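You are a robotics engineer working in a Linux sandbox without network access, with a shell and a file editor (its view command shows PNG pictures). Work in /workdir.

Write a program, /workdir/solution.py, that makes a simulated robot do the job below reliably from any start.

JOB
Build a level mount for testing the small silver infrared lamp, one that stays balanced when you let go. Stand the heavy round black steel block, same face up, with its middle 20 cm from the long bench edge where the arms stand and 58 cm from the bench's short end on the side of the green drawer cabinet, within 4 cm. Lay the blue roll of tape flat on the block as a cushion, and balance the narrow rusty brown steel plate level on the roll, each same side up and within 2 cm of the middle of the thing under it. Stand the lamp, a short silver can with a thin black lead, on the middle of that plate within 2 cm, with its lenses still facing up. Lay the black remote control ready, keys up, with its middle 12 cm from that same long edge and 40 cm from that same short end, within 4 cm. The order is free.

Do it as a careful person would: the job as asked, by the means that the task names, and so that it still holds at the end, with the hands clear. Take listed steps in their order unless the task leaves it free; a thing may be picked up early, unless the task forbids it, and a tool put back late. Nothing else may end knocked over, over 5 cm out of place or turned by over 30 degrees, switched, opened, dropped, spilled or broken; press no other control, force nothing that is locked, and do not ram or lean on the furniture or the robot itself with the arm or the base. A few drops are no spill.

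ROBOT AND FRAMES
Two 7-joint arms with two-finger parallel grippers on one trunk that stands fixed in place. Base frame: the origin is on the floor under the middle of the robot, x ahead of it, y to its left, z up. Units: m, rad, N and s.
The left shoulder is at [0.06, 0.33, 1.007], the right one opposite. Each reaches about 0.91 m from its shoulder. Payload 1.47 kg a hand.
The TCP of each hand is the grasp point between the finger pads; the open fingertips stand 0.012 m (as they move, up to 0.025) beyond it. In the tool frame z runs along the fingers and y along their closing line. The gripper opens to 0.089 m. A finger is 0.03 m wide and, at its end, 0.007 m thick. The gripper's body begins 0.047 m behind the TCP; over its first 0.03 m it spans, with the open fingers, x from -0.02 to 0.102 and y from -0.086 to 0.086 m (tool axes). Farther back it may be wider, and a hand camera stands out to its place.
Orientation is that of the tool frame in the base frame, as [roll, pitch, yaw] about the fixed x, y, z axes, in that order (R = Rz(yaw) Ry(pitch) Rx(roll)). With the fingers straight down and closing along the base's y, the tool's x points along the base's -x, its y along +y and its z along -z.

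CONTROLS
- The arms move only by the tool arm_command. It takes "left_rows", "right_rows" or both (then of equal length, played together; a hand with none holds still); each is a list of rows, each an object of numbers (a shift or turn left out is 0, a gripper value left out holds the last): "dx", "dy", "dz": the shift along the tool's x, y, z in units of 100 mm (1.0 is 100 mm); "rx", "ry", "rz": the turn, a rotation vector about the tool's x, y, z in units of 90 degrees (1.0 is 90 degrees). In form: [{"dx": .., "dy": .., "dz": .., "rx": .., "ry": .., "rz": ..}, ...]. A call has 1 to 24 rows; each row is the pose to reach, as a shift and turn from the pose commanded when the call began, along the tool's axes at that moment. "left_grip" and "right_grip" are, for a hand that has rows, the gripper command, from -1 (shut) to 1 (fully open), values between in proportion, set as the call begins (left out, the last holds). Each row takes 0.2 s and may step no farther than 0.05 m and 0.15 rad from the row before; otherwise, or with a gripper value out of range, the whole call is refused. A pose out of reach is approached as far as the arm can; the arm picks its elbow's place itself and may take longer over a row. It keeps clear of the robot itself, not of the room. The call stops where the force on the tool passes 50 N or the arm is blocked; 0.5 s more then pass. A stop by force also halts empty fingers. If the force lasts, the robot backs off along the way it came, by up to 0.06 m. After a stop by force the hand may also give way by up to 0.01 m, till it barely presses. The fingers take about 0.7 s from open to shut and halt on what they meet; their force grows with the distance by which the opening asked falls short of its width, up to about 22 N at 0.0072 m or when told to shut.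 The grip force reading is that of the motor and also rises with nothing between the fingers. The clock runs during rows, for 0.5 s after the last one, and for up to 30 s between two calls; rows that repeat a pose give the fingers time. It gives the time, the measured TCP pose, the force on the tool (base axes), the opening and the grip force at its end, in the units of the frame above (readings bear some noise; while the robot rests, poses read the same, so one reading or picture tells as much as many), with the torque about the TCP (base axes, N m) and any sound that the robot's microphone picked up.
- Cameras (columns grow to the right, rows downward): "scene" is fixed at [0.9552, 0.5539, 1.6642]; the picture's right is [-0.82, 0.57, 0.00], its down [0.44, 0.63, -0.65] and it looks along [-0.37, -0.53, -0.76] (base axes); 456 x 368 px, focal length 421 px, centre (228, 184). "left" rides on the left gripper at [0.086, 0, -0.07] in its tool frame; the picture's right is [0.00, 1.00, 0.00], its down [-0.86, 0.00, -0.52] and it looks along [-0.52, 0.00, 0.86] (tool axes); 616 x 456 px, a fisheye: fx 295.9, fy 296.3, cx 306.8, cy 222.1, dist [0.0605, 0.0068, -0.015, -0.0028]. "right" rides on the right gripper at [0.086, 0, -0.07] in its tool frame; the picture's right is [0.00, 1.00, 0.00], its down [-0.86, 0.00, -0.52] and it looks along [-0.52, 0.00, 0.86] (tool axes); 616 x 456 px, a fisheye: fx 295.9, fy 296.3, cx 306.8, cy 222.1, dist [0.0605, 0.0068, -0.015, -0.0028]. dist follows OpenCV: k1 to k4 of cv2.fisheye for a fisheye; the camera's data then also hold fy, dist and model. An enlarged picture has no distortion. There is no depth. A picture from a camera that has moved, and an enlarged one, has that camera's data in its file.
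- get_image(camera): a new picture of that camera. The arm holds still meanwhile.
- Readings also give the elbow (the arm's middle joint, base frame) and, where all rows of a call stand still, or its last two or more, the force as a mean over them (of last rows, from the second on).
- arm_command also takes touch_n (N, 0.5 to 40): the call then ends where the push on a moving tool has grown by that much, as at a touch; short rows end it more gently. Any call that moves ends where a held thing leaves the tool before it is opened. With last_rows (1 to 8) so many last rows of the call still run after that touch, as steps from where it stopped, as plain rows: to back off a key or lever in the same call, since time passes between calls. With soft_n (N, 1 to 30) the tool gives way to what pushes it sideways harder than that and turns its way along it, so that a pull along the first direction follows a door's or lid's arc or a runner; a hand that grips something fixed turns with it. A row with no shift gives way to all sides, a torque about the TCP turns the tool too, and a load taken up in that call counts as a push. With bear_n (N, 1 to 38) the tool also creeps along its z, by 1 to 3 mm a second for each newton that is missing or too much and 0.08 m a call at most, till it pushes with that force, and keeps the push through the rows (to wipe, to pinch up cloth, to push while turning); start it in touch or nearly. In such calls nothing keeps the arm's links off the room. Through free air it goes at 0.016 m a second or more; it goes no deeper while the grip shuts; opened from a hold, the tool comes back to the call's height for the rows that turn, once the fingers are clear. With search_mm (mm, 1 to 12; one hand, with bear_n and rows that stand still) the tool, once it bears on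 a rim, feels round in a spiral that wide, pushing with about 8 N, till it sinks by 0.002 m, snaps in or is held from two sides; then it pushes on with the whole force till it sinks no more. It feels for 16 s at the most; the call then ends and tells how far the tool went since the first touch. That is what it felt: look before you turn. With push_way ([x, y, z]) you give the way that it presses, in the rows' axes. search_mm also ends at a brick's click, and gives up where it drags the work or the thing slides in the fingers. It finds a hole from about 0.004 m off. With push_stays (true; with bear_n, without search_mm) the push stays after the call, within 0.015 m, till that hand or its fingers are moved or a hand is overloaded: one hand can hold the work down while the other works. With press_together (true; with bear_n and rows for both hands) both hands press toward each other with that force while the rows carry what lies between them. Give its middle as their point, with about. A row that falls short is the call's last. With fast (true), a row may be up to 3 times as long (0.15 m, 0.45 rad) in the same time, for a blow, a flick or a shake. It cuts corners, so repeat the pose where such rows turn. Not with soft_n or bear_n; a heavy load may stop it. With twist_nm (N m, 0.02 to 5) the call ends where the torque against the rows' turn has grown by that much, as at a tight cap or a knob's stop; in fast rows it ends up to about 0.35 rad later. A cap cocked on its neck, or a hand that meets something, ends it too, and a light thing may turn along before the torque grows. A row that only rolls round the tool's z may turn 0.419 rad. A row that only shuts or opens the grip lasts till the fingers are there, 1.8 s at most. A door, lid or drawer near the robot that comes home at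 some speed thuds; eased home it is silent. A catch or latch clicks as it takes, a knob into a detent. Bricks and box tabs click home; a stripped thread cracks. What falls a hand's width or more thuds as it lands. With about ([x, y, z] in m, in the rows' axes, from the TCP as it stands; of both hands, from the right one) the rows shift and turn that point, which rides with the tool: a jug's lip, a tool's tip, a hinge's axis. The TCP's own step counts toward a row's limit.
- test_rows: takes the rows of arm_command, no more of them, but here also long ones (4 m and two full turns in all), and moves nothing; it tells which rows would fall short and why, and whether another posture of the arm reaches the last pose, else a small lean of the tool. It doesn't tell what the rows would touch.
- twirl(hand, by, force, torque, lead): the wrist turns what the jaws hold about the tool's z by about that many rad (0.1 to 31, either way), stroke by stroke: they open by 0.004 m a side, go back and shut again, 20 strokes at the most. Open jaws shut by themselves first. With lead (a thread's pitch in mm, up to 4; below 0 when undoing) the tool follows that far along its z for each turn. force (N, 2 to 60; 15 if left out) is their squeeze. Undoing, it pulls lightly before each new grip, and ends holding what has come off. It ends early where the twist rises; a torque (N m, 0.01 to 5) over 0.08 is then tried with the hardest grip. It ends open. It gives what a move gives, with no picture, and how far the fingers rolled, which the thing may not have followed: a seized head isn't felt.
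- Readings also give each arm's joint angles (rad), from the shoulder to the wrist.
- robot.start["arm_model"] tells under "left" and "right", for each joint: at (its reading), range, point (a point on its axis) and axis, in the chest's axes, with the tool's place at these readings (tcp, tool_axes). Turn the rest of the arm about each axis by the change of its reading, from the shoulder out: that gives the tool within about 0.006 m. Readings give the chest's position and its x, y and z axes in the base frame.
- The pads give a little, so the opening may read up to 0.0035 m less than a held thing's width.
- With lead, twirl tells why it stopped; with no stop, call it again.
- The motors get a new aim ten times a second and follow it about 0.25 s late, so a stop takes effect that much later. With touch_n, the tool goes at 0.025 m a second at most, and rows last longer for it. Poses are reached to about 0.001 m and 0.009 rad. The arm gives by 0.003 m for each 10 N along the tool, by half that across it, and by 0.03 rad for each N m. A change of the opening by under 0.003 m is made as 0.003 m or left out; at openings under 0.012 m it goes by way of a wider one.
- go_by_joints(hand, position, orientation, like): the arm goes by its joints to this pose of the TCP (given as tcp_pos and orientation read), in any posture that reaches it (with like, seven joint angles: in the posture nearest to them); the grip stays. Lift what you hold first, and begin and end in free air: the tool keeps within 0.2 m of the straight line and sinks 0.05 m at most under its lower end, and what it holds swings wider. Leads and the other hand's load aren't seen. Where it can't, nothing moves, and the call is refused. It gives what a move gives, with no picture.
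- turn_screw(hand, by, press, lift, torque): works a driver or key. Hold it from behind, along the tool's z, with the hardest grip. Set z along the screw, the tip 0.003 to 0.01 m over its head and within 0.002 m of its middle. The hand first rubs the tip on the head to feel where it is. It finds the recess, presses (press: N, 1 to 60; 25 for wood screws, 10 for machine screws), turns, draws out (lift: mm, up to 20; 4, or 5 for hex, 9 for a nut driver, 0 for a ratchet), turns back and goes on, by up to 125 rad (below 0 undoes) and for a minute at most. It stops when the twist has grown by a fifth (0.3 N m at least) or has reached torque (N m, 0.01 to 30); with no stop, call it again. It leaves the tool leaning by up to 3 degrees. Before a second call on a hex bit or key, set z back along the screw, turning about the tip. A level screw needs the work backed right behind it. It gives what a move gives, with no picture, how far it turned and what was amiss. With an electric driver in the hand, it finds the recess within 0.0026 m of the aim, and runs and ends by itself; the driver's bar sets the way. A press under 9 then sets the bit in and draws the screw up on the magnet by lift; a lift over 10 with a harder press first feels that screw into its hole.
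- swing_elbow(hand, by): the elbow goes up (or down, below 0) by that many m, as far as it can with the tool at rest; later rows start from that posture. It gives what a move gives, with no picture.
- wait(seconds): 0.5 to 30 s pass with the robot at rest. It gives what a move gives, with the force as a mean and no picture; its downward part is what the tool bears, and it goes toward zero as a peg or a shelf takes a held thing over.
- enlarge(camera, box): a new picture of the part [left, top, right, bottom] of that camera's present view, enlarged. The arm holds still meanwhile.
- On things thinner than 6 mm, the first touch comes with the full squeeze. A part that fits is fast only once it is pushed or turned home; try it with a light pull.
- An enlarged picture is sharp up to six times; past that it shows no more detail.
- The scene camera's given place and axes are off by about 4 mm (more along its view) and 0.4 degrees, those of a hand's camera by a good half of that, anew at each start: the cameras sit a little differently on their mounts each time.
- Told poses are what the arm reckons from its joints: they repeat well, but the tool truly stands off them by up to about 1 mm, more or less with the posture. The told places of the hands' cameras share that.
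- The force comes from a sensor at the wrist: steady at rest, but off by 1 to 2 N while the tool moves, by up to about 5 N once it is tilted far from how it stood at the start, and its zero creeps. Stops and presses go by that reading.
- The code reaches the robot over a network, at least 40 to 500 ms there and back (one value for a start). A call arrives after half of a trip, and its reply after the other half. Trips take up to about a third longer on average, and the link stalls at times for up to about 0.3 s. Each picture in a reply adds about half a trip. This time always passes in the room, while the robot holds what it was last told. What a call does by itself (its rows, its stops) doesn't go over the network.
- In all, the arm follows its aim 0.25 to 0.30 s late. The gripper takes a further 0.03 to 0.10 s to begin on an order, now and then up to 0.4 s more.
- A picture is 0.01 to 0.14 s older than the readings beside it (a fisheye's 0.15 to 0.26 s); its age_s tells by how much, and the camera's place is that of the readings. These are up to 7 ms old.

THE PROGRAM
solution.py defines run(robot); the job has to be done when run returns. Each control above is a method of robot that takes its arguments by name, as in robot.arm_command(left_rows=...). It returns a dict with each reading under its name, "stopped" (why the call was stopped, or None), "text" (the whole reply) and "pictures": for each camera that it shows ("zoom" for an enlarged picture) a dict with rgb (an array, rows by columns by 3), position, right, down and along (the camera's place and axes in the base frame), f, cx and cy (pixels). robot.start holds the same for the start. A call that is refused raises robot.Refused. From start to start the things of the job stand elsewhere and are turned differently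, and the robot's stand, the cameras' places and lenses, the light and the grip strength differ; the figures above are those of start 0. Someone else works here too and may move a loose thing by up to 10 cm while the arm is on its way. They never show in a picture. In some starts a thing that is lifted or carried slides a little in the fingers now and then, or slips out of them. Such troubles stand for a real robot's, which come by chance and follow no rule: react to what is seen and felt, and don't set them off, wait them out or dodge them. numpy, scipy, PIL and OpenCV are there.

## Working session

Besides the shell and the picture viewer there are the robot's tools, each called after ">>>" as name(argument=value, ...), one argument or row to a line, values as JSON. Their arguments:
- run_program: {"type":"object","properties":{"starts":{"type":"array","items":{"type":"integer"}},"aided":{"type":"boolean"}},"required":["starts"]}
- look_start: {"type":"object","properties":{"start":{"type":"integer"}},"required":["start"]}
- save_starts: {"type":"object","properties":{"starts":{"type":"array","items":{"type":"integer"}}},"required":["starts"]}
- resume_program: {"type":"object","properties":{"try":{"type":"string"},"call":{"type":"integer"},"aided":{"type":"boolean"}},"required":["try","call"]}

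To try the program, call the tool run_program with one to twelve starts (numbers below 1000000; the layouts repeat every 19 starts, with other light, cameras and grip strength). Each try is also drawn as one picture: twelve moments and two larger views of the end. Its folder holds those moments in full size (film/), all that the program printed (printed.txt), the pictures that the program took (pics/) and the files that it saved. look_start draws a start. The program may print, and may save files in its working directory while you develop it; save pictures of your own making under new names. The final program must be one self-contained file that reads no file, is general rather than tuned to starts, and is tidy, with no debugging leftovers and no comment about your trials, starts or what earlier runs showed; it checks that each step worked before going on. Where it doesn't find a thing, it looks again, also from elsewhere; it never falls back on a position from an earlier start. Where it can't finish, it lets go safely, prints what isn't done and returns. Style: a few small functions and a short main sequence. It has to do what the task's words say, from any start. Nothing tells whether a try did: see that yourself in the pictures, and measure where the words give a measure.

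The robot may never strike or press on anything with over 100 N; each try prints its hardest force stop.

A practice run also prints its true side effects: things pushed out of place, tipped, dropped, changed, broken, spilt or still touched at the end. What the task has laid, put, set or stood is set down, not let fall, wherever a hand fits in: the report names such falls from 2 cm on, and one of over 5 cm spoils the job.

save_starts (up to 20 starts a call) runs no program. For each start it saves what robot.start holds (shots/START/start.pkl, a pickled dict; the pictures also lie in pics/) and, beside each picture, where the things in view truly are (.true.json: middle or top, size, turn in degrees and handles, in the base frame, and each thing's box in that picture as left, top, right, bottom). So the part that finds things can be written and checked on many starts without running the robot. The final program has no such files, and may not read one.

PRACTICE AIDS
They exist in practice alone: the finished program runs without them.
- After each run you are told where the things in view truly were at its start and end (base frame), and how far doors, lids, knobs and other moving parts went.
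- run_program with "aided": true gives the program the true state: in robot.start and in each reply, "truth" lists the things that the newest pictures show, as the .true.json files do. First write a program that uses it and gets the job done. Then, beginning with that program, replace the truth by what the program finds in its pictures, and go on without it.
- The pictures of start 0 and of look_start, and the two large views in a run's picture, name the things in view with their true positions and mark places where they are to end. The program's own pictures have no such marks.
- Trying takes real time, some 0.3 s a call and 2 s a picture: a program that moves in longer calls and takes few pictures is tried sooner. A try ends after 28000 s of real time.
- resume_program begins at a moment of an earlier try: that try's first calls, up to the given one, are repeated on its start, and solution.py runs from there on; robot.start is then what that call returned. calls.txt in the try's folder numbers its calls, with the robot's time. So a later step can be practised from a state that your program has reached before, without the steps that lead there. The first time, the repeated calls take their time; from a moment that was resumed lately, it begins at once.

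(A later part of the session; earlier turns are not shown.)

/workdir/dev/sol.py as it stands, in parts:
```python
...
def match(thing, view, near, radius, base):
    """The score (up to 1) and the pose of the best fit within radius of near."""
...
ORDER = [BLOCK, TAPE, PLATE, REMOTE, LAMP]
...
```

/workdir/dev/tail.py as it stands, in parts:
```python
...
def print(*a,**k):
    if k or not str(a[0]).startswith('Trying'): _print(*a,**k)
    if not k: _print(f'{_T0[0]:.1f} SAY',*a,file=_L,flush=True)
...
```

View /workdir/runs/021_start42/film.png

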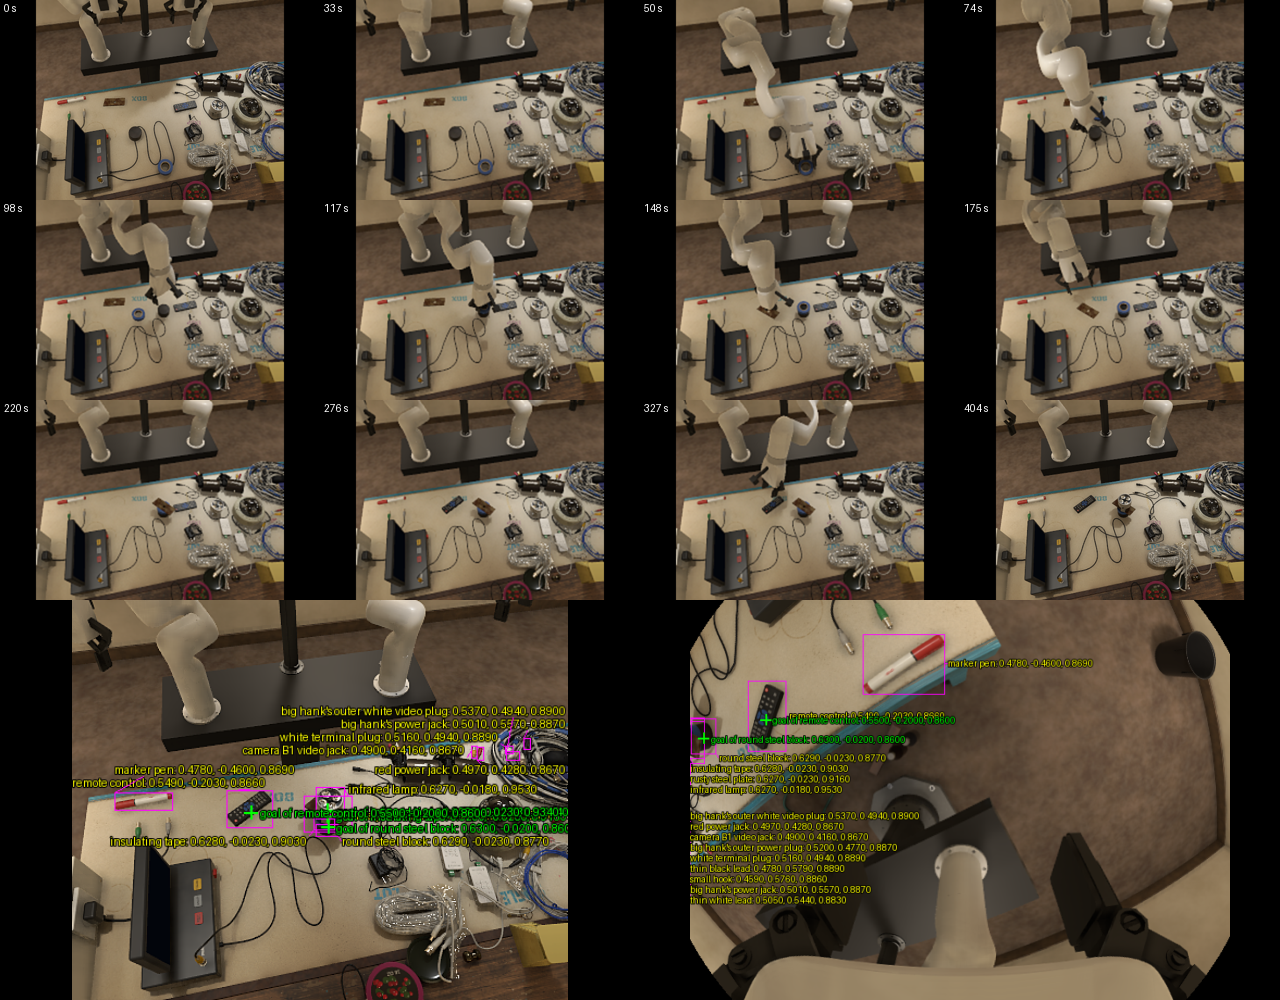

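```bash
cd /workdir && awk '$1>60 && $1<135' runs/021_start32/log.txt | cut -c1-190 | grep -v TEXT | head -70
```

```text
61.4    r 4  [0.5925, -0.1482, 1.0107] F [0.4, -0.2, -0.3] w 0.0861 q [-0.2, 0.2, 0.5, 1.8, -0.1, 1.0, 0.3] ez 1.29  
63.3    r 6  [0.7762, -0.0285, 1.0222] F [0.7, -0.5, 0.2] w 0.0861 q [0.1, 0.7, 0.5, 1.2, -0.4, 0.7, 0.2] ez 1.2  
63.3 match 12 steel block r 0.008 base 0.86 score 0.81 ([0.795, -0.019], 0) ('err', [-2.0, 1.0], 'z', 0.859, 'tilt', 6)
65.8    r 6  [0.5424, 0.0057, 1.0561] F [0.3, -0.3, 0.2] w 0.0861 q [-0.2, 0.0, 0.8, 2.0, -0.0, 0.6, 0.0] ez 1.3  
65.8 match 13 roll of tape r 0.12 base 0.86 score 0.0 None None
65.8 match 13 steel plate r 0.12 base 0.86 score 0.0 None None
65.8 match 13 remote control r 0.12 base 0.86 score 0.0 None None
65.8 match 13 infrared lamp r 0.12 base 0.86 score 0.22 ([0.639, 0.13], 5) ('err', [21.0, -147.0], 'z', 0.873, 'tilt', 0)
65.8 PLAN steel block right yaw/lean/end [10.0, 40.0, 20.0] off 0.0 lift 0.905 end [0.577, 0.028] cpu 0.2
68.0    r 3 {'right_grip': 0.8426966292134832} [0.5427, 0.0058, 1.0557] F [0.5, -0.3, 0.0] w 0.0819 q [-0.2, 0.0, 0.8, 2.0, -0.0, 0.6, 0.0] ez 1.3  
70.0    r 7  [0.7901, -0.0208, 1.0116] F [0.9, -0.7, -0.1] w 0.0819 q [0.2, 0.7, 0.4, 1.2, -0.7, 0.6, 0.6] ez 1.19  
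71.1    r 2  [0.7892, -0.0187, 0.9502] F [0.9, -0.7, 0.5] w 0.0819 q [0.2, 0.8, 0.3, 1.3, -0.7, 0.5, 0.7] ez 1.18  
71.1 match 14 steel block r 0.04 base 0.86 score 0.72 ([0.794, -0.019], 0) ('err', [-3.0, 1.0], 'z', 0.859, 'tilt', 6)
72.9    r 4 {'touch_n': 6} [0.789, -0.0198, 0.9339] F [0.8, -0.7, -0.3] w 0.0819 q [0.2, 0.8, 0.3, 1.3, -0.8, 0.5, 0.7] ez 1.17  
75.6    r 10 {'touch_n': 6} [0.7889, -0.0197, 0.8951] F [1.0, -0.6, -0.5] w 0.0819 q [0.2, 0.9, 0.3, 1.3, -0.8, 0.4, 0.8] ez 1.16  
75.6 match 15 steel block r 0.04 base 0.86 score 0.35 ([0.794, -0.022], 0) ('err', [-3.0, -2.0], 'z', 0.859, 'tilt', 6)
75.6 SAY Trying again: the steel block is no longer where it was
77.5    r 5  [0.7885, -0.0196, 1.0104] F [1.1, -0.7, -0.7] w 0.0819 q [0.2, 0.7, 0.4, 1.2, -0.7, 0.7, 0.6] ez 1.19  
79.0    r 3 {'right_grip': 1.0} [0.7886, -0.0194, 1.0095] F [0.9, -0.7, -0.4] w 0.0889 q [0.2, 0.7, 0.4, 1.2, -0.7, 0.7, 0.6] ez 1.19  
80.5    r 3  [0.7665, -0.0314, 1.0234] F [0.6, -0.8, -0.4] w 0.0889 q [0.0, 0.7, 0.6, 1.2, -0.5, 0.7, 0.2] ez 1.2  
80.5 match 16 steel block r 0.008 base 0.86 score 0.82 ([0.796, -0.019], 0) ('err', [-1.0, 1.0], 'z', 0.859, 'tilt', 6)
82.8    r 6  [0.5435, 0.0059, 1.0558] F [0.7, -0.1, 0.0] w 0.0889 q [-0.3, 0.0, 0.9, 2.0, -0.0, 0.6, 0.0] ez 1.3  
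82.8 match 17 roll of tape r 0.12 base 0.86 score 0.0 None None
82.8 match 17 steel plate r 0.12 base 0.86 score 0.0 None None
82.8 match 17 remote control r 0.12 base 0.86 score 0.0 None None
82.8 match 17 infrared lamp r 0.12 base 0.86 score 0.22 ([0.638, 0.131], 8) ('err', [20.0, -146.0], 'z', 0.873, 'tilt', 0)
82.8 PLAN steel block right yaw/lean/end [10.0, 40.0, 20.0] off 0.0 lift 0.905 end [0.577, 0.028] cpu 0.2
84.9    r 3 {'right_grip': 0.8426966292134832} [0.5438, 0.0059, 1.0557] F [0.6, -0.6, -0.1] w 0.0819 q [-0.3, 0.0, 0.9, 2.0, -0.0, 0.6, 0.0] ez 1.3  
87.8    r 7  [0.7914, -0.0187, 1.0122] F [0.9, -0.8, -0.4] w 0.0819 q [0.2, 0.8, 0.4, 1.1, -0.7, 0.7, 0.6] ez 1.19  
89.7    r 2  [0.7903, -0.0194, 0.9484] F [0.8, -0.5, -0.2] w 0.0819 q [0.2, 0.8, 0.4, 1.2, -0.8, 0.5, 0.7] ez 1.17  
89.7 match 18 steel block r 0.04 base 0.86 score 0.76 ([0.794, -0.019], 0) ('err', [-3.0, 1.0], 'z', 0.859, 'tilt', 6)
91.3    r 3 {'touch_n': 6} [0.7898, -0.0198, 0.935] F [0.9, -0.8, -0.2] w 0.0819 q [0.2, 0.8, 0.4, 1.3, -0.8, 0.5, 0.8] ez 1.17  
94.2    r 11 {'touch_n': 6} [0.789, -0.0192, 0.8949] F [0.8, -0.6, -0.3] w 0.0819 q [0.2, 0.9, 0.3, 1.3, -0.9, 0.4, 0.8] ez 1.16  
94.2 match 19 steel block r 0.04 base 0.86 score 0.35 ([0.793, -0.023], 0) ('err', [-4.0, -3.0], 'z', 0.859, 'tilt', 6)
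94.2 SAY Trying again: the steel block is no longer where it was
96.2    r 5  [0.789, -0.0194, 1.0093] F [0.9, -0.5, -0.4] w 0.0819 q [0.2, 0.8, 0.4, 1.2, -0.7, 0.7, 0.6] ez 1.19  
97.7    r 3 {'right_grip': 1.0} [0.7892, -0.0196, 1.0108] F [1.0, -0.6, -0.5] w 0.0889 q [0.2, 0.8, 0.4, 1.2, -0.7, 0.7, 0.6] ez 1.19  
99.0    r 3  [0.7674, -0.0309, 1.0223] F [0.9, -0.7, -0.1] w 0.0889 q [0.0, 0.7, 0.6, 1.2, -0.6, 0.7, 0.3] ez 1.2  
99.0 match 20 steel block r 0.008 base 0.86 score 0.82 ([0.796, -0.019], 0) ('err', [-1.0, 1.0], 'z', 0.859, 'tilt', 6)
101.5    r 6  [0.5434, 0.0036, 1.0563] F [0.6, -0.6, 0.1] w 0.0889 q [-0.4, 0.0, 1.0, 2.0, -0.0, 0.6, 0.0] ez 1.3  
101.5 match 21 roll of tape r 0.12 base 0.86 score 0.0 None None
101.5 match 21 steel plate r 0.12 base 0.86 score 0.0 None None
101.5 match 21 remote control r 0.12 base 0.86 score 0.0 None None
101.5 match 21 infrared lamp r 0.12 base 0.86 score 0.22 ([0.638, 0.129], 6) ('err', [20.0, -148.0], 'z', 0.873, 'tilt', 0)
101.5 PLAN steel block right yaw/lean/end [10.0, 40.0, 20.0] off 0.0 lift 0.905 end [0.577, 0.028] cpu 0.2
103.6    r 3 {'right_grip': 0.8426966292134832} [0.5436, 0.0036, 1.0566] F [0.4, -0.7, 0.0] w 0.0819 q [-0.4, 0.0, 1.0, 2.0, -0.0, 0.6, 0.0] ez 1.3  
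106.5    r 7  [0.7905, -0.0189, 1.0104] F [0.7, -0.7, -0.4] w 0.0819 q [0.1, 0.8, 0.5, 1.1, -0.8, 0.7, 0.7] ez 1.18  
107.8    r 2  [0.7898, -0.019, 0.9489] F [0.8, -0.5, -0.9] w 0.0819 q [0.1, 0.8, 0.4, 1.2, -0.8, 0.6, 0.8] ez 1.17  
107.8 match 22 steel block r 0.04 base 0.86 score 0.8 ([0.794, -0.019], 0) ('err', [-3.0, 1.0], 'z', 0.859, 'tilt', 6)
110.2    r 3 {'touch_n': 6} [0.7898, -0.0192, 0.9349] F [0.9, -0.7, -0.3] w 0.0819 q [0.2, 0.8, 0.4, 1.2, -0.9, 0.5, 0.8] ez 1.17  
112.9    r 10 {'touch_n': 6} [0.7893, -0.0201, 0.8948] F [0.8, -0.7, -0.1] w 0.0819 q [0.2, 0.9, 0.4, 1.3, -0.9, 0.5, 0.9] ez 1.16  
112.9 match 23 steel block r 0.04 base 0.86 score 0.34 ([0.795, -0.023], 0) ('err', [-2.0, -3.0], 'z', 0.859, 'tilt', 6)
112.9 SAY Trying again: the steel block is no longer where it was
115.0    r 5  [0.7897, -0.0211, 1.0107] F [1.0, -0.5, -0.4] w 0.0819 q [0.1, 0.8, 0.5, 1.2, -0.8, 0.7, 0.7] ez 1.19  
116.5    r 3 {'right_grip': 1.0} [0.7896, -0.0206, 1.0106] F [0.8, -0.5, -0.4] w 0.0889 q [0.1, 0.8, 0.5, 1.2, -0.8, 0.7, 0.7] ez 1.19  
117.8    r 3  [0.7668, -0.0306, 1.022] F [0.7, -0.4, -0.1] w 0.0889 q [-0.0, 0.7, 0.7, 1.2, -0.6, 0.8, 0.3] ez 1.2  
117.8 match 24 steel block r 0.008 base 0.86 score 0.82 ([0.796, -0.019], 0) ('err', [-1.0, 1.0], 'z', 0.859, 'tilt', 6)
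120.1    r 6  [0.5429, 0.005, 1.0574] F [-0.1, 0.0, 0.1] w 0.0889 q [-0.5, 0.0, 1.1, 2.0, -0.0, 0.6, 0.0] ez 1.3  
120.1 match 25 roll of tape r 0.12 base 0.86 score 0.0 None None
120.1 match 25 steel plate r 0.12 base 0.86 score 0.0 None None
120.1 match 25 remote control r 0.12 base 0.86 score 0.0 None None
120.1 match 25 infrared lamp r 0.12 base 0.86 score 0.2 ([0.639, 0.128], 1) ('err', [21.0, -149.0], 'z', 0.873, 'tilt', 0)
120.1 PLAN steel block right yaw/lean/end [10.0, 40.0, 20.0] off 0.0 lift 0.905 end [0.577, 0.028] cpu 0.2
122.2    r 3 {'right_grip': 0.8426966292134832} [0.5432, 0.0048, 1.0573] F [0.5, -0.5, 0.0] w 0.0819 q [-0.5, 0.0, 1.1, 2.0, -0.0, 0.6, 0.0] ez 1.3  
124.4    r 7  [0.7899, -0.0185, 1.0097] F [0.9, -0.3, -0.1] w 0.0819 q [0.1, 0.8, 0.6, 1.1, -0.8, 0.7, 0.7] ez 1.18  
125.6    r 2  [0.7909, -0.021, 0.9499] F [0.9, -0.7, -0.2] w 0.0819 q [0.1, 0.8, 0.5, 1.2, -0.9, 0.6, 0.8] ez 1.17  
125.6 match 26 steel block r 0.04 base 0.86 score 0.75 ([0.794, -0.02], 0) ('err', [-3.0, 0.0], 'z', 0.859, 'tilt', 6)
127.3    r 4 {'touch_n': 6} [0.7893, -0.0194, 0.9351] F [0.8, -0.9, -0.3] w 0.0819 q [0.1, 0.8, 0.5, 1.2, -0.9, 0.6, 0.8] ez 1.17  
130.2    r 11 {'touch_n': 6} [0.7894, -0.0202, 0.8948] F [0.8, -0.6, -0.6] w 0.0819 q [0.1, 0.9, 0.4, 1.3, -1.0, 0.5, 0.9] ez 1.15  
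130.2 match 27 steel block r 0.04 base 0.86 score 0.39 ([0.794, -0.021], 0) ('err', [-3.0, -1.0], 'z', 0.859, 'tilt', 6)
```

```bash
cd /workdir && awk '$1>255 && $1<335' runs/021_start42/log.txt | cut -c1-210 | head -90
```

```text
255.4    l 24 {'touch_n': 3} [0.5473, -0.1598, 0.9483] F [0.3, 0.2, -0.5] w 0.0392 q [3.1, -1.2, -1.6, 1.4, -1.3, 1.3, 0.3] ez 1.11  
256.8    l 24 {'touch_n': 4} [0.5489, -0.1603, 0.9457] F [0.4, 0.1, -0.7] w 0.0392 q [3.1, -1.2, -1.6, 1.4, -1.3, 1.3, 0.3] ez 1.1  
258.2    l 24 {'touch_n': 4} [0.5498, -0.1606, 0.9427] F [0.3, 0.0, -0.9] w 0.0392 q [3.1, -1.2, -1.6, 1.4, -1.4, 1.3, 0.3] ez 1.1  
259.4    l 24 {'touch_n': 4} [0.5514, -0.1602, 0.9411] F [0.4, 0.1, -0.7] w 0.0392 q [3.1, -1.2, -1.6, 1.4, -1.3, 1.2, 0.3] ez 1.11  
260.8    l 24 {'touch_n': 4} [0.5527, -0.1602, 0.9384] F [0.4, 0.0, -0.5] w 0.0392 q [3.1, -1.2, -1.6, 1.4, -1.3, 1.2, 0.3] ez 1.11  
262.0    l 24 {'touch_n': 4} [0.5537, -0.1605, 0.9365] F [0.3, 0.0, -0.6] w 0.0392 q [3.1, -1.2, -1.6, 1.4, -1.3, 1.2, 0.3] ez 1.11  
263.2    l 24 {'touch_n': 4} [0.5536, -0.1606, 0.9349] F [0.5, 0.3, -0.7] w 0.0392 q [3.1, -1.2, -1.6, 1.4, -1.3, 1.2, 0.3] ez 1.11  
264.4    l 24 {'touch_n': 4} [0.555, -0.1609, 0.933] F [0.2, 0.2, -0.4] w 0.0392 q [3.1, -1.2, -1.6, 1.4, -1.3, 1.2, 0.3] ez 1.1  
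265.7    l 24 {'touch_n': 4} [0.5564, -0.1603, 0.9309] F [0.2, 0.2, -0.5] w 0.0392 q [3.1, -1.2, -1.6, 1.4, -1.3, 1.2, 0.3] ez 1.1  
266.9    l 24 {'touch_n': 4} [0.5575, -0.1612, 0.9294] F [0.4, 0.1, -0.6] w 0.0392 q [3.1, -1.2, -1.6, 1.4, -1.3, 1.2, 0.3] ez 1.1  
268.1    l 24 {'touch_n': 4} [0.5583, -0.1605, 0.9285] F [0.3, 0.1, -0.4] w 0.0392 q [3.1, -1.2, -1.6, 1.4, -1.3, 1.2, 0.3] ez 1.1  
269.7    l 3 {'left_grip': 0.2808988764044944} [0.5583, -0.1605, 0.9283] F [0.3, 0.2, 0.3] w 0.0571 q [3.1, -1.2, -1.6, 1.4, -1.3, 1.2, 0.3] ez 1.1  
270.5    l 4  [0.5593, -0.1596, 0.9369] F [0.3, 0.3, 0.0] w 0.0571 q [3.1, -1.2, -1.6, 1.4, -1.3, 1.2, 0.3] ez 1.11  
271.3    l 4  [0.5602, -0.1586, 0.9461] F [0.4, 0.2, 0.3] w 0.0571 q [3.1, -1.2, -1.6, 1.4, -1.3, 1.2, 0.3] ez 1.11  
275.7    l 18  [0.3242, 0.4731, 1.1811] F [0.1, -0.2, 0.1] w 0.0571 q [1.3, -1.2, -0.5, 1.9, -0.9, 2.2, 1.0] ez 1.15  
276.5    l 1  [0.3234, 0.4741, 1.1764] F [0.0, -0.2, 0.3] w 0.0571 q [1.3, -1.3, -0.5, 2.0, -0.9, 2.2, 1.0] ez 1.14  
278.9    r 9  [0.506, -0.2167, 1.0072] F [-0.1, -0.2, 0.5] w 0.0888 q [1.2, -0.5, -0.8, 2.4, -0.6, 0.7, 0.5] ez 1.28  
278.9 match 39 remote control r 0.16 base 0.86 score 0.83 ([0.565, -0.163], 122) ('err', [5.0, 1.0], 'z', 0.86, 'tilt', 0)
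280.2    r 2  [0.5225, -0.1768, 1.0069] F [0.4, -0.4, 0.7] w 0.0888 q [1.3, -0.4, -0.9, 2.4, -0.6, 0.6, 0.4] ez 1.29  
280.2 match 40 remote control r 0.16 base 0.86 score 0.82 ([0.563, -0.163], 121) ('err', [3.0, 1.0], 'z', 0.86, 'tilt', 0)
281.6    r 2  [0.5039, -0.2156, 1.0596] F [-0.1, -0.6, 0.2] w 0.0888 q [1.2, -0.6, -0.8, 2.3, -0.6, 0.9, 0.4] ez 1.27  
281.6 match 41 roll of tape r 0.12 base 0.86 score 0.0 None None
281.6 match 41 steel plate r 0.12 base 0.86 score 0.0 None None
281.6 match 41 infrared lamp r 0.12 base 0.86 score 0.22 ([0.564, -0.191], 55) ('err', [-104.0, -418.0], 'z', 0.873, 'tilt', 0)
281.6 PLAN remote control left yaw/lean/end [-59.0, 20.0, -59.0] off 0.0 lift 0.905 end [0.55, -0.204] cpu 1.2
285.6    r 9  [0.323, -0.4734, 1.1764] F [-0.3, 0.1, 1.5] w 0.0888 q [0.7, -0.9, -0.5, 2.0, -0.6, 1.8, 0.6] ez 1.22  
286.8    l 3 {'left_grip': 0.2808988764044944} [0.3231, 0.4739, 1.1765] F [0.2, 0.1, 0.1] w 0.0571 q [1.3, -1.3, -0.5, 2.0, -0.9, 2.2, 1.0] ez 1.14  
291.9    l 18  [0.5631, -0.1588, 1.0084] F [0.6, 0.1, 0.3] w 0.0571 q [0.9, 0.6, -0.3, 1.3, 0.3, 1.0, -0.4] ez 1.23  
293.1    l 2  [0.5599, -0.1596, 0.9433] F [0.3, -0.2, -0.1] w 0.0571 q [0.9, 0.6, -0.2, 1.4, 0.3, 0.8, -0.4] ez 1.22  
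293.1 match 42 remote control r 0.04 base 0.86 score 0.84 ([0.562, -0.165], 122) ('err', [2.0, -1.0], 'z', 0.86, 'tilt', 0)
295.0    l 6 {'touch_n': 6} [0.5612, -0.1608, 0.9167] F [0.2, -0.2, 0.3] w 0.0571 q [0.9, 0.6, -0.2, 1.5, 0.3, 0.8, -0.5] ez 1.22  
297.2    l 8 {'touch_n': 6} [0.561, -0.1597, 0.8877] F [0.4, -0.2, 0.3] w 0.0571 q [0.9, 0.6, -0.2, 1.5, 0.3, 0.7, -0.5] ez 1.21  
297.2 match 43 remote control r 0.04 base 0.86 score 0.82 ([0.563, -0.164], 120) ('err', [3.0, -0.0], 'z', 0.86, 'tilt', 0)
299.1    l 3 {'left_grip': -0.2808988764044943} [0.5613, -0.1599, 0.8884] F [-0.1, 0.1, 2.0] w 0.0392 q [0.9, 0.6, -0.2, 1.5, 0.3, 0.7, -0.5] ez 1.21  
300.3    l 3 {'left_grip': -1.0} [0.5613, -0.1599, 0.8882] F [-0.5, 0.7, 2.3] w 0.0392 q [0.9, 0.6, -0.2, 1.5, 0.3, 0.7, -0.5] ez 1.21  
301.9    l 4  [0.5604, -0.1596, 0.9321] F [0.2, -0.4, 0.2] w 0.0081 q [0.9, 0.6, -0.3, 1.4, 0.3, 0.8, -0.5] ez 1.22 stopped in row 4 (left hand): the held thing left the tool; the commanded pose is now the meas
301.9 TEXT ["left joints allow a turn about the tool's z of: [3.142, -3.84]", 'stopped in row 4 (left hand): the held thing left the tool; the commanded pose is now the measured one']
301.9 SAY Trying again: the remote control slipped out of the fingers
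304.6    l 19 {'touch_n': 3} [0.5601, -0.1599, 0.902] F [0.6, -0.4, 1.7] w 0.0 q [0.9, 0.6, -0.2, 1.5, 0.3, 0.7, -0.5] ez 1.21 stopped in row 11 (left hand): the force on the tool changed by as much as was aske
304.6 TEXT ["left joints allow a turn about the tool's z of: [3.142, -3.84]", 'heard: click', "stopped in row 11 (left hand): the force on the tool changed by as much as was asked; the commanded pose now lies o
306.0    l 3 {'left_grip': -0.550561797752809} [0.5601, -0.1597, 0.9021] F [0.4, 0.4, 0.8] w 0.0199 q [0.9, 0.6, -0.2, 1.5, 0.3, 0.7, -0.5] ez 1.21  [('heard', 'click, click, click, click')]
307.6    l 5  [0.5612, -0.1587, 1.0091] F [0.5, -0.1, -0.1] w 0.0199 q [0.9, 0.6, -0.2, 1.3, 0.3, 1.0, -0.4] ez 1.23  
312.6    l 18  [0.3237, 0.472, 1.1781] F [0.2, -0.1, 0.0] w 0.0199 q [0.5, -0.9, -0.5, 2.0, -0.5, 1.7, 0.5] ez 1.23  
315.2    r 10  [0.5177, -0.1737, 1.0063] F [0.5, -0.5, 0.2] w 0.0888 q [1.3, -0.4, -0.9, 2.4, -0.6, 0.7, 0.4] ez 1.29  
315.2 match 44 remote control r 0.16 base 0.86 score 0.83 ([0.568, -0.163], 122) ('err', [6.0, 0.0], 'z', 0.86, 'tilt', 0)
316.5    r 2  [0.5029, -0.2154, 1.059] F [0.0, -0.2, 0.1] w 0.0888 q [1.2, -0.6, -0.8, 2.3, -0.6, 0.9, 0.5] ez 1.27  
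316.5 match 45 roll of tape r 0.12 base 0.86 score 0.0 None None
316.5 match 45 steel plate r 0.12 base 0.86 score 0.0 None None
316.5 match 45 infrared lamp r 0.12 base 0.86 score 0.23 ([0.545, -0.158], 9) ('err', [-123.0, -385.0], 'z', 0.873, 'tilt', 0)
316.5 PLAN remote control left yaw/lean/end [-58.0, 20.0, -58.0] off 0.0 lift 0.905 end [0.55, -0.204] cpu 1.2
320.4    r 9  [0.3242, -0.4737, 1.1783] F [0.2, -0.5, 0.2] w 0.0888 q [0.7, -0.9, -0.5, 2.0, -0.6, 1.8, 0.6] ez 1.22  
322.9    l 3 {'left_grip': 0.2808988764044944} [0.3228, 0.473, 1.1781] F [0.2, 0.0, -0.1] w 0.0568 q [0.5, -0.9, -0.5, 2.0, -0.5, 1.7, 0.5] ez 1.23  
327.1    l 18  [0.5648, -0.1603, 1.01] F [0.2, -0.3, -0.2] w 0.0568 q [0.9, 0.6, -0.3, 1.3, 0.3, 1.0, -0.4] ez 1.23  
328.1    l 2  [0.5655, -0.1591, 0.9452] F [0.4, -0.3, 0.9] w 0.0568 q [0.9, 0.6, -0.2, 1.4, 0.3, 0.8, -0.5] ez 1.22  
328.1 match 46 remote control r 0.04 base 0.86 score 0.85 ([0.564, -0.164], 121) ('err', [2.0, -1.0], 'z', 0.86, 'tilt', 0)
330.1    l 6 {'touch_n': 6} [0.5639, -0.1598, 0.9142] F [0.4, 0.2, 0.1] w 0.0568 q [0.9, 0.6, -0.2, 1.4, 0.3, 0.8, -0.5] ez 1.21  
332.2    l 7 {'touch_n': 6} [0.5636, -0.1597, 0.8887] F [0.5, 0.2, 0.0] w 0.0568 q [0.9, 0.7, -0.2, 1.5, 0.3, 0.7, -0.5] ez 1.21  
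332.2 match 47 remote control r 0.04 base 0.86 score 0.81 ([0.566, -0.164], 121) ('err', [4.0, -1.0], 'z', 0.86, 'tilt', 0)
333.7    l 3 {'left_grip': -0.2808988764044943} [0.5637, -0.1597, 0.889] F [0.6, 0.2, 0.4] w 0.0392 q [0.9, 0.6, -0.2, 1.5, 0.3, 0.7, -0.5] ez 1.21  
334.9    l 3 {'left_grip': -1.0} [0.5637, -0.1597, 0.889] F [0.5, 0.2, 0.3] w 0.0392 q [0.9, 0.6, -0.2, 1.5, 0.3, 0.7, -0.5] ez 1.21  
```

```bash
cd /workdir && awk '$1>205 && $1<256' runs/021_start42/log.txt | cut -c1-190 | head -50; python3 dev/vw.py runs/021_start32 14 15 27; cat dev/vw.py
```

```text
206.0    r 3 {'right_grip': 1.0} [0.6296, -0.0216, 1.0102] F [-0.3, -0.3, 0.5] w 0.0888 q [0.9, 0.6, -0.6, 1.2, 0.4, 1.4, -0.4] ez 1.22  
207.6    r 5  [0.5955, -0.0405, 1.0503] F [-0.2, -0.5, 0.3] w 0.0888 q [1.2, 0.1, -0.7, 1.9, 0.1, 0.6, -0.1] ez 1.29  
207.6 match 34 steel plate r 0.16 base 0.86 score 0.5 ([0.624, -0.031], 40) ('err', [-3.0, -8.0], 'z', 0.913, 'tilt', 0)
207.6 match 34 steel plate r 0.16 base 0.913 score 0.82 ([0.631, -0.021], 40) ('err', [4.0, 2.0], 'z', 0.913, 'tilt', 0)
211.4    r 14  [0.3203, -0.4721, 1.1782] F [0.0, -0.2, 1.1] w 0.0888 q [0.6, -0.9, -0.5, 2.0, -0.6, 1.8, 0.6] ez 1.22  
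212.2    r 1  [0.3235, -0.4737, 1.1773] F [-0.2, -0.4, 0.7] w 0.0888 q [0.6, -0.9, -0.5, 2.0, -0.6, 1.8, 0.6] ez 1.22  
215.4    l 13  [0.5866, 0.1055, 1.0087] F [0.8, 0.1, 0.1] w 0.0888 q [1.1, 0.0, -0.7, 2.1, -0.0, 0.5, 0.0] ez 1.3  
216.2    l 1  [0.586, 0.1053, 1.0044] F [0.4, -0.1, -0.2] w 0.0888 q [1.1, 0.0, -0.7, 2.1, 0.0, 0.5, -0.0] ez 1.3  
216.2 match 35 remote control r 0.16 base 0.86 score 0.84 ([0.623, 0.09], 92) ('err', [3.0, 2.0], 'z', 0.86, 'tilt', 0)
217.2    l 1  [0.5861, 0.1054, 1.0102] F [0.4, 0.1, 0.1] w 0.0888 q [1.1, -0.0, -0.7, 2.1, 0.0, 0.5, 0.0] ez 1.3  
220.4    l 13  [0.3235, 0.4729, 1.1801] F [0.3, -0.2, -0.1] w 0.0888 q [0.5, -0.9, -0.5, 2.0, -0.5, 1.7, 0.5] ez 1.23  
221.2    l 1  [0.324, 0.474, 1.1775] F [0.4, 0.1, -0.1] w 0.0888 q [0.5, -0.9, -0.5, 2.0, -0.5, 1.7, 0.5] ez 1.23  
223.6    r 9  [0.503, -0.2145, 1.0588] F [0.3, 0.1, 0.5] w 0.0888 q [1.2, -0.6, -0.8, 2.3, -0.6, 0.9, 0.4] ez 1.27  
223.6 match 36 roll of tape r 0.12 base 0.86 score 0.0 None None
223.6 match 36 steel plate r 0.12 base 0.86 score 0.0 None None
223.6 match 36 infrared lamp r 0.12 base 0.86 score 0.22 ([0.449, -0.175], 55) ('err', [-219.0, -402.0], 'z', 0.873, 'tilt', 0)
223.6 PLAN remote control left yaw/lean/end [-87.0, 20.0, -60.0] off 0.0 lift 0.934 end [0.55, -0.204] cpu 1.0
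227.5    r 9  [0.3237, -0.4748, 1.1765] F [0.0, -0.3, 0.4] w 0.0888 q [0.6, -0.9, -0.5, 2.0, -0.6, 1.8, 0.6] ez 1.22  
229.1    l 3 {'left_grip': 0.2808988764044944} [0.3238, 0.4742, 1.1774] F [0.2, 0.1, -0.1] w 0.0568 q [0.5, -0.9, -0.5, 2.0, -0.5, 1.7, 0.5] ez 1.23  
233.1    l 17  [0.6227, 0.0935, 1.0102] F [0.5, 0.1, 0.3] w 0.0568 q [2.6, -0.7, -1.9, 1.5, -0.4, 1.2, -0.9] ez 1.22  
234.1    l 2  [0.622, 0.0944, 0.9434] F [0.0, -0.3, 0.3] w 0.0568 q [2.6, -0.7, -2.0, 1.6, -0.4, 1.0, -0.9] ez 1.21  
234.1 match 37 remote control r 0.04 base 0.86 score 0.86 ([0.622, 0.086], 93) ('err', [2.0, -2.0], 'z', 0.86, 'tilt', 0)
236.0    l 6 {'touch_n': 6} [0.6215, 0.0917, 0.9153] F [0.4, 0.2, 0.6] w 0.0568 q [2.6, -0.8, -2.0, 1.7, -0.4, 1.0, -0.9] ez 1.2  
238.0    l 7 {'touch_n': 6} [0.6222, 0.0919, 0.8885] F [0.4, 0.1, 0.3] w 0.0568 q [2.6, -0.8, -2.0, 1.7, -0.5, 0.9, -0.9] ez 1.2  
238.0 match 38 remote control r 0.04 base 0.86 score 0.85 ([0.622, 0.084], 93) ('err', [2.0, -4.0], 'z', 0.86, 'tilt', 0)
239.9    l 3 {'left_grip': -0.2808988764044943} [0.6223, 0.0919, 0.8889] F [0.4, 0.0, 0.2] w 0.0392 q [2.6, -0.8, -2.0, 1.7, -0.5, 0.9, -0.9] ez 1.2  
241.1    l 3 {'left_grip': -1.0} [0.6223, 0.0919, 0.8889] F [0.4, 0.1, 0.2] w 0.0392 q [2.6, -0.8, -2.0, 1.7, -0.5, 0.9, -0.9] ez 1.2  
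243.1    l 7  [0.6211, 0.0927, 0.9626] F [0.7, 0.1, -0.6] w 0.0392 q [2.6, -0.7, -2.0, 1.6, -0.4, 1.1, -0.9] ez 1.22  
245.4    l 8  [0.5113, 0.006, 0.9621] F [0.0, 0.0, -0.3] w 0.0392 q [2.5, -0.4, -1.8, 2.0, -0.3, 0.8, -0.5] ez 1.27  
248.4    l 14  [0.5403, -0.1577, 0.9625] F [0.4, 0.1, -0.6] w 0.0392 q [3.1, -1.2, -1.6, 1.4, -1.2, 1.3, 0.2] ez 1.12  
249.2    l 19 {'touch_n': 4} [0.5415, -0.1578, 0.9612] F [0.2, 0.0, -0.8] w 0.0392 q [3.1, -1.1, -1.6, 1.4, -1.2, 1.3, 0.2] ez 1.13  
251.0    l 24 {'touch_n': 3} [0.5437, -0.1582, 0.9565] F [0.3, 0.0, -0.7] w 0.0392 q [3.1, -1.2, -1.6, 1.4, -1.2, 1.2, 0.2] ez 1.12  
252.6    l 24 {'touch_n': 3} [0.5449, -0.1592, 0.9535] F [0.1, 0.2, -0.5] w 0.0392 q [3.1, -1.2, -1.6, 1.4, -1.3, 1.3, 0.3] ez 1.11  
253.8    l 24 {'touch_n': 3} [0.546, -0.1585, 0.9521] F [0.1, 0.3, -0.4] w 0.0392 q [3.1, -1.2, -1.6, 1.4, -1.3, 1.3, 0.3] ez 1.11  
255.4    l 24 {'touch_n': 3} [0.5473, -0.1598, 0.9483] F [0.3, 0.2, -0.5] w 0.0392 q [3.1, -1.2, -1.6, 1.4, -1.3, 1.3, 0.3] ez 1.11  
import sys,pickle,numpy as np,cv2
d=sys.argv[1]; V=pickle.load(open(d+'/views.pkl','rb')); ims=[]
for n in map(int,sys.argv[2:]):
    im=np.ascontiguousarray(V[n][0]['rgb'][...,::-1]); im=cv2.resize(im,(493,365)); cv2.putText(im,str(n),(5,25),0,.8,(0,255,255),2); ims.append(im)
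while len(ims)%3: ims.append(ims[0]*0)
cv2.imwrite('dev/h.png',np.vstack([np.hstack(ims[i:i+3]) for i in range(0,len(ims),3)]))
```

View /workdir/dev/h.png

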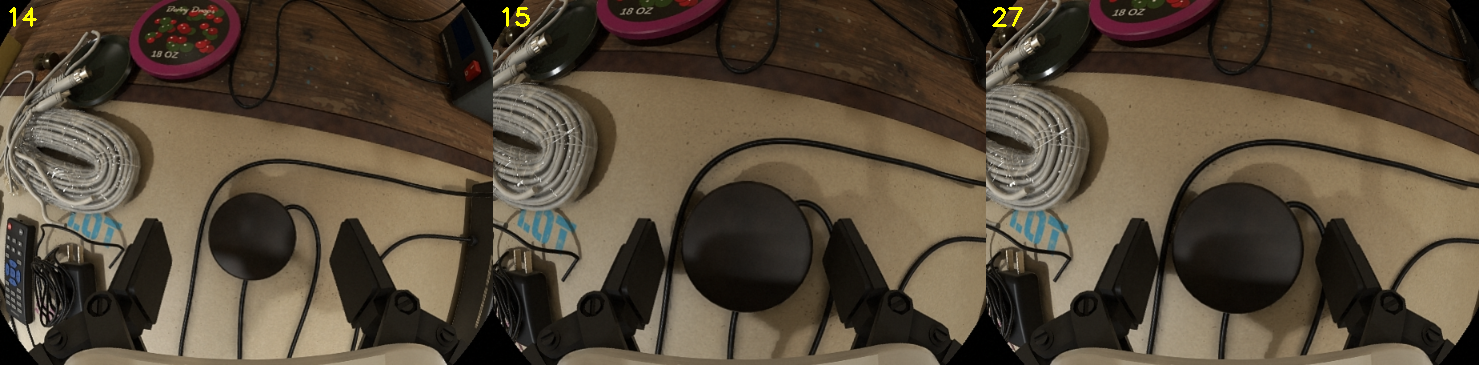

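```bash
cd /workdir && python3 - <<'E'
import glob,re,numpy as np,pickle
am=pickle.load(open(glob.glob('shots/*/start.pkl')[0],'rb'))['arm_model']
print([j['range'] for j in am['left']['joints']] if 'joints' in am['left'] else am['left'])
for d in sorted(glob.glob('runs/0[12]*_start*')):
    try: L=open(d+'/log.txt').read().split('\n')
    except: continue
    o=[]
    for s in 'lr':
        q=np.array([eval(re.search(r" q (\[.*?\])",l)[1]) for l in L if re.match(r'\S+\s+'+s+r' \d+ ',l) and ' q ' in l])
        if len(q): o.append(f"{s} q1[{q[:,0].min()},{q[:,0].max()}] q3[{q[:,2].min()},{q[:,2].max()}] q5[{q[:,4].min()},{q[:,4].max()}]")
    print(d[5:],*o)
E
```

```text
{'at': [1.39888, -0.71087, -0.53547, 1.89298, -0.35709, 1.86785, -2.27347], 'range': [[-3.05433, 3.05433], [-2.02458, 2.05949], [-3.05433, 3.05433], [-0.05236, 3.15905], [-3.05433, 3.05433], [-1.65806, 3.10669], [-3.05433, 3.05433]], 'point': [[0.06, 0.33, 0.0], [0.06, 0.33, 0.0], [0.0273, 0.5184, 0.222], [0.0596, 0.4892, 0.2515], [0.278, 0.2729, 0.4211], [0.278, 0.2729, 0.4211], [0.3273, 0.215, 0.3241]], 'axis': [[0.0, 0.0, -1.0], [0.9853, 0.171, 0.0], [0.1116, -0.6429, -0.7578], [0.7813, 0.528, -0.3329], [-0.6179, 0.7299, -0.2924], [0.7629, 0.6465, 0.0015], [-0.0009, -0.0013, 1.0]], 'slides': [False, False, False, False, False, False, False], 'tcp': [0.3274, 0.2152, 0.1743], 'tool_axes': [[-1.0, -0.0003, -0.0009], [-0.0003, 1.0, 0.0013], [0.0009, 0.0013, -1.0]]}
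015_start0 l q1[0.3,0.9] q3[-0.5,-0.2] q5[-0.4,0.3] r q1[-0.5,0.2] q3[-0.1,0.6] q5[-0.9,0.1]
015_start12 l q1[0.3,0.6] q3[-0.4,-0.3] q5[-0.4,-0.2] r q1[-0.4,0.3] q3[-0.0,0.6] q5[-0.4,0.2]
015_start16 l q1[0.3,0.8] q3[-0.4,-0.2] q5[-0.4,0.2] r q1[-0.6,0.2] q3[-0.0,0.8] q5[-0.6,0.2]
016_start17 l q1[0.4,1.6] q3[-1.2,-0.2] q5[-0.6,0.6] r q1[-0.4,0.4] q3[-0.2,0.6] q5[-0.4,0.3]
016_start20 r q1[-0.8,0.1] q3[-0.3,0.2] q5[-0.2,0.1]
016_start21 r q1[-0.9,0.3] q3[-0.6,0.2] q5[-0.6,0.1]
016_start31 l q1[-0.2,0.7] q3[-0.4,0.3] q5[-0.4,0.1] r q1[-2.4,0.2] q3[0.0,2.6] q5[-1.5,0.6]
016_start35 l q1[0.3,3.0] q3[-2.9,-0.2] q5[-0.6,0.4] r q1[-0.6,0.2] q3[0.0,0.9] q5[-0.6,0.5]
018_start21 r q1[-0.9,0.1] q3[-0.6,0.4] q5[-0.5,0.1]
018_start23 l q1[0.5,2.0] q3[-1.6,-0.2] q5[-0.6,0.2] r q1[-0.4,1.6] q3[-2.3,0.4] q5[-2.8,0.1]
018_start28 l q1[0.2,1.2] q3[-0.8,-0.1] q5[-0.5,0.4] r q1[-0.4,0.7] q3[-0.4,0.5] q5[-0.7,0.2]
018_start29 l q1[0.1,1.0] q3[-0.6,0.1] q5[-0.5,0.4] r q1[-0.4,0.2] q3[-0.2,0.6] q5[-0.2,0.1]
018_start31 l q1[0.2,1.2] q3[-0.8,-0.1] q5[-0.5,0.3] r q1[-0.4,1.8] q3[-1.2,0.5] q5[-1.5,0.6]
018_start37 l q1[0.3,1.2] q3[-0.9,-0.1] q5[-0.6,0.5] r q1[-0.4,0.9] q3[-0.5,0.6] q5[-2.0,0.3]
019_start19 l q1[0.5,2.8] q3[-2.2,-0.0] q5[-0.7,0.7] r q1[-0.4,0.0] q3[-0.1,0.5] q5[-0.1,0.2]
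019_start23 l q1[0.5,3.1] q3[-2.1,-0.2] q5[-1.5,0.2] r q1[-0.4,1.6] q3[-2.3,0.6] q5[-2.7,0.2]
019_start25 l q1[0.3,1.4] q3[-0.9,-0.2] q5[-0.6,0.4] r q1[-0.4,0.7] q3[-0.4,0.4] q5[-1.0,0.1]
019_start26 l q1[0.2,1.0] q3[-0.7,-0.1] q5[-0.5,0.5] r q1[-2.1,0.1] q3[-0.1,2.3] q5[-0.8,0.8]
019_start31 l q1[0.2,1.2] q3[-0.8,-0.1] q5[-0.5,0.3] r q1[-0.4,0.8] q3[-0.4,0.5] q5[-0.8,0.1]
019_start34 l q1[0.0,0.9] q3[-1.5,-0.2] q5[-0.8,0.4]
021_start22 l q1[0.3,1.5] q3[-1.0,-0.2] q5[-0.6,0.5] r q1[-0.4,0.2] q3[-0.0,0.6] q5[-0.4,0.1]
021_start27 l q1[0.2,1.2] q3[-0.8,-0.1] q5[-0.5,0.4] r q1[-0.4,0.3] q3[-0.1,0.7] q5[-0.3,1.3]
021_start30 l q1[0.2,1.0] q3[-0.6,-0.0] q5[-0.5,0.4] r q1[-0.4,0.5] q3[-0.3,0.5] q5[-0.6,0.2]
021_start32 l q1[0.3,1.2] q3[-0.8,-0.1] q5[-0.5,0.3] r q1[-0.5,0.4] q3[-0.2,1.1] q5[-1.3,0.4]
021_start33 l q1[0.3,1.5] q3[-1.1,-0.1] q5[-0.6,0.6] r q1[-0.4,0.8] q3[-0.3,0.6] q5[-0.4,0.1]
021_start42 l q1[0.5,3.1] q3[-2.0,-0.2] q5[-1.4,0.5] r q1[-0.4,1.3] q3[-0.9,0.4] q5[-2.4,0.5]
```

```bash
cd /workdir && python3 - <<'E'
import glob,re,numpy as np,pickle,sys
sys.path.insert(0,'dev')
from sol import *
T={t.name:t for t in ORDER}
res={}
for d in sorted(glob.glob('runs/01[5-9]_start*')+glob.glob('runs/021*')):
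    try: L=open(d+'/log.txt').read().split('\n')
    except: continue
    for l in L:
        m=re.search(r"match (\d+) (.*?) r 0.04 base (\S+) score (\S+) (.*)",l)
        if m: res.setdefault(m[2],[]).append((float(m[4]),d[5:],int(m[1]),m[5][:90]))
for k,v in res.items():
    v.sort(); print(k,len(v),np.percentile([x[0] for x in v],[5,25,50]))
    for x in v[:9]: print('   ',x)
E
```

```text
roll of tape 104 [0.73 0.78 0.81]
    (0.63, '021_start22', 11, "([0.63, -0.008], 0) ('err', [-7.0, -1.0], 'z', 0.858, 'tilt', 7)")
    (0.64, '021_start32', 11, "([0.686, -0.104], 0) ('err', [-10.0, -2.0], 'z', 0.859, 'tilt', 4)")
    (0.64, '021_start32', 31, "([0.59, -0.149], 0) ('err', [-7.0, -4.0], 'z', 0.86, 'tilt', 0)")
    (0.67, '021_start42', 11, "([0.89, -0.071], 0) ('err', [2.0, -1.0], 'z', 0.859, 'tilt', 5)")
    (0.72, '018_start37', 19, "([0.641, -0.147], 0) ('err', [4.0, 2.0], 'z', 0.86, 'tilt', 0)")
    (0.73, '016_start17', 19, "([0.639, -0.082], 0) ('err', [1.0, 1.0], 'z', 0.86, 'tilt', 0)")
    (0.73, '018_start37', 18, "([0.64, -0.147], 0) ('err', [3.0, 2.0], 'z', 0.86, 'tilt', 0)")
    (0.73, '019_start19', 27, "([0.635, -0.05], 0) ('err', [3.0, -2.0], 'z', 0.86, 'tilt', 0)")
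    (0.73, '019_start31', 19, "([0.489, -0.219], 0) ('err', [2.0, 2.0], 'z', 0.86, 'tilt', 0)")
steel block 62 [0.398  0.6925 0.75  ]
    (0.34, '021_start32', 23, "([0.795, -0.023], 0) ('err', [-2.0, -3.0], 'z', 0.859, 'tilt', 6)")
    (0.35, '021_start32', 15, "([0.794, -0.022], 0) ('err', [-3.0, -2.0], 'z', 0.859, 'tilt', 6)")
    (0.35, '021_start32', 19, "([0.793, -0.023], 0) ('err', [-4.0, -3.0], 'z', 0.859, 'tilt', 6)")
    (0.39, '021_start32', 27, "([0.794, -0.021], 0) ('err', [-3.0, -1.0], 'z', 0.859, 'tilt', 6)")
    (0.55, '019_start34', 15, "([0.621, 0.523], 0) ('err', [3.0, -3.0], 'z', 0.86, 'tilt', 0)")
    (0.59, '021_start42', 15, "([0.718, -0.174], 0) ('err', [-3.0, -2.0], 'z', 0.859, 'tilt', 7)")
    (0.62, '019_start31', 15, "([0.641, -0.097], 0) ('err', [2.0, -1.0], 'z', 0.863, 'tilt', 0)")
    (0.63, '016_start20', 15, "([0.59, -0.532], 0) ('err', [-2.0, 4.0], 'z', 0.86, 'tilt', 5)")
    (0.63, '019_start25', 14, "([0.827, -0.1], 0) ('err', [-1.0, 2.0], 'z', 0.86, 'tilt', 0)")
steel plate 103 [0.72  0.755 0.78 ]
    (0.0, '021_start22', 24, 'None None')
    (0.7, '021_start32', 36, "([0.488, -0.207], 80) ('err', [-0.0, -0.0], 'z', 0.86, 'tilt', 0)")
    (0.71, '018_start37', 24, "([0.564, -0.112], 82) ('err', [1.0, 7.0], 'z', 0.86, 'tilt', 0)")
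    (0.71, '021_start32', 40, "([0.568, -0.113], 61) ('err', [1.0, 1.0], 'z', 0.86, 'tilt', 0)")
    (0.72, '016_start31', 142, "([0.522, -0.134], 80) ('err', [0.0, 7.0], 'z', 0.86, 'tilt', 0)")
    (0.72, '016_start31', 214, "([0.507, -0.165], 27) ('err', [4.0, 4.0], 'z', 0.86, 'tilt', 0)")
    (0.72, '018_start31', 31, "([0.612, -0.062], 54) ('err', [3.0, 4.0], 'z', 0.86, 'tilt', 2)")
    (0.73, '016_start17', 25, "([0.486, -0.029], 82) ('err', [-0.0, 3.0], 'z', 0.86, 'tilt', 0)")
    (0.73, '019_start31', 28, "([0.523, -0.135], 82) ('err', [1.0, 6.0], 'z', 0.86, 'tilt', 0)")
remote control 50 [0.7045 0.79   0.83  ]
    (0.68, '016_start20', 30, "([0.714, -0.343], 136) ('err', [0.0, 0.0], 'z', 0.86, 'tilt', 0)")
    (0.69, '019_start34', 35, "([0.38, 0.676], 44) ('err', [1.0, -2.0], 'z', 0.86, 'tilt', 0)")
    (0.7, '016_start21', 34, "([0.645, -0.343], 137) ('err', [2.0, -0.0], 'z', 0.86, 'tilt', 0)")
    (0.71, '018_start21', 34, "([0.644, -0.344], 136) ('err', [1.0, -1.0], 'z', 0.86, 'tilt', 0)")
    (0.71, '021_start32', 46, "([0.701, 0.214], 0) ('err', [4.0, 2.0], 'z', 0.86, 'tilt', 0)")
    (0.74, '018_start28', 30, "([0.7, 0.214], 0) ('err', [3.0, 2.0], 'z', 0.86, 'tilt', 0)")
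    (0.75, '016_start35', 30, "([0.701, 0.216], 0) ('err', [4.0, 4.0], 'z', 0.86, 'tilt', 0)")
    (0.76, '018_start31', 37, "([0.694, 0.215], 0) ('err', [-3.0, 3.0], 'z', 0.86, 'tilt', 0)")
    (0.76, '019_start19', 47, "([0.753, 0.311], 0) ('err', [6.0, -1.0], 'z', 0.86, 'tilt', 0)")
infrared lamp 48 [0.4935 0.53   0.59  ]
    (0.47, '019_start19', 51, "([0.674, 0.371], 60) ('err', [6.0, -6.0], 'z', 0.873, 'tilt', 0)")
    (0.47, '019_start19', 52, "([0.676, 0.371], 60) ('err', [8.0, -6.0], 'z', 0.873, 'tilt', 0)")
    (0.49, '016_start35', 34, "([0.623, 0.276], 58) ('err', [5.0, -1.0], 'z', 0.873, 'tilt', 0)")
    (0.5, '016_start35', 35, "([0.624, 0.274], 60) ('err', [6.0, -3.0], 'z', 0.873, 'tilt', 0)")
    (0.51, '016_start20', 39, "([0.703, -0.246], 16) ('err', [-1.0, -4.0], 'z', 0.873, 'tilt', 0)")
    (0.51, '019_start34', 39, "([0.277, 0.666], 16) ('err', [1.0, -2.0], 'z', 0.873, 'tilt', 0)")
    (0.51, '019_start34', 40, "([0.282, 0.667], 15) ('err', [6.0, -1.0], 'z', 0.873, 'tilt', 0)")
    (0.52, '016_start21', 42, "([0.634, -0.245], 15) ('err', [1.0, -4.0], 'z', 0.873, 'tilt', 0)")
    (0.52, '016_start21', 43, "([0.634, -0.248], 16) ('err', [1.0, -7.0], 'z', 0.873, 'tilt', 0)")
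```

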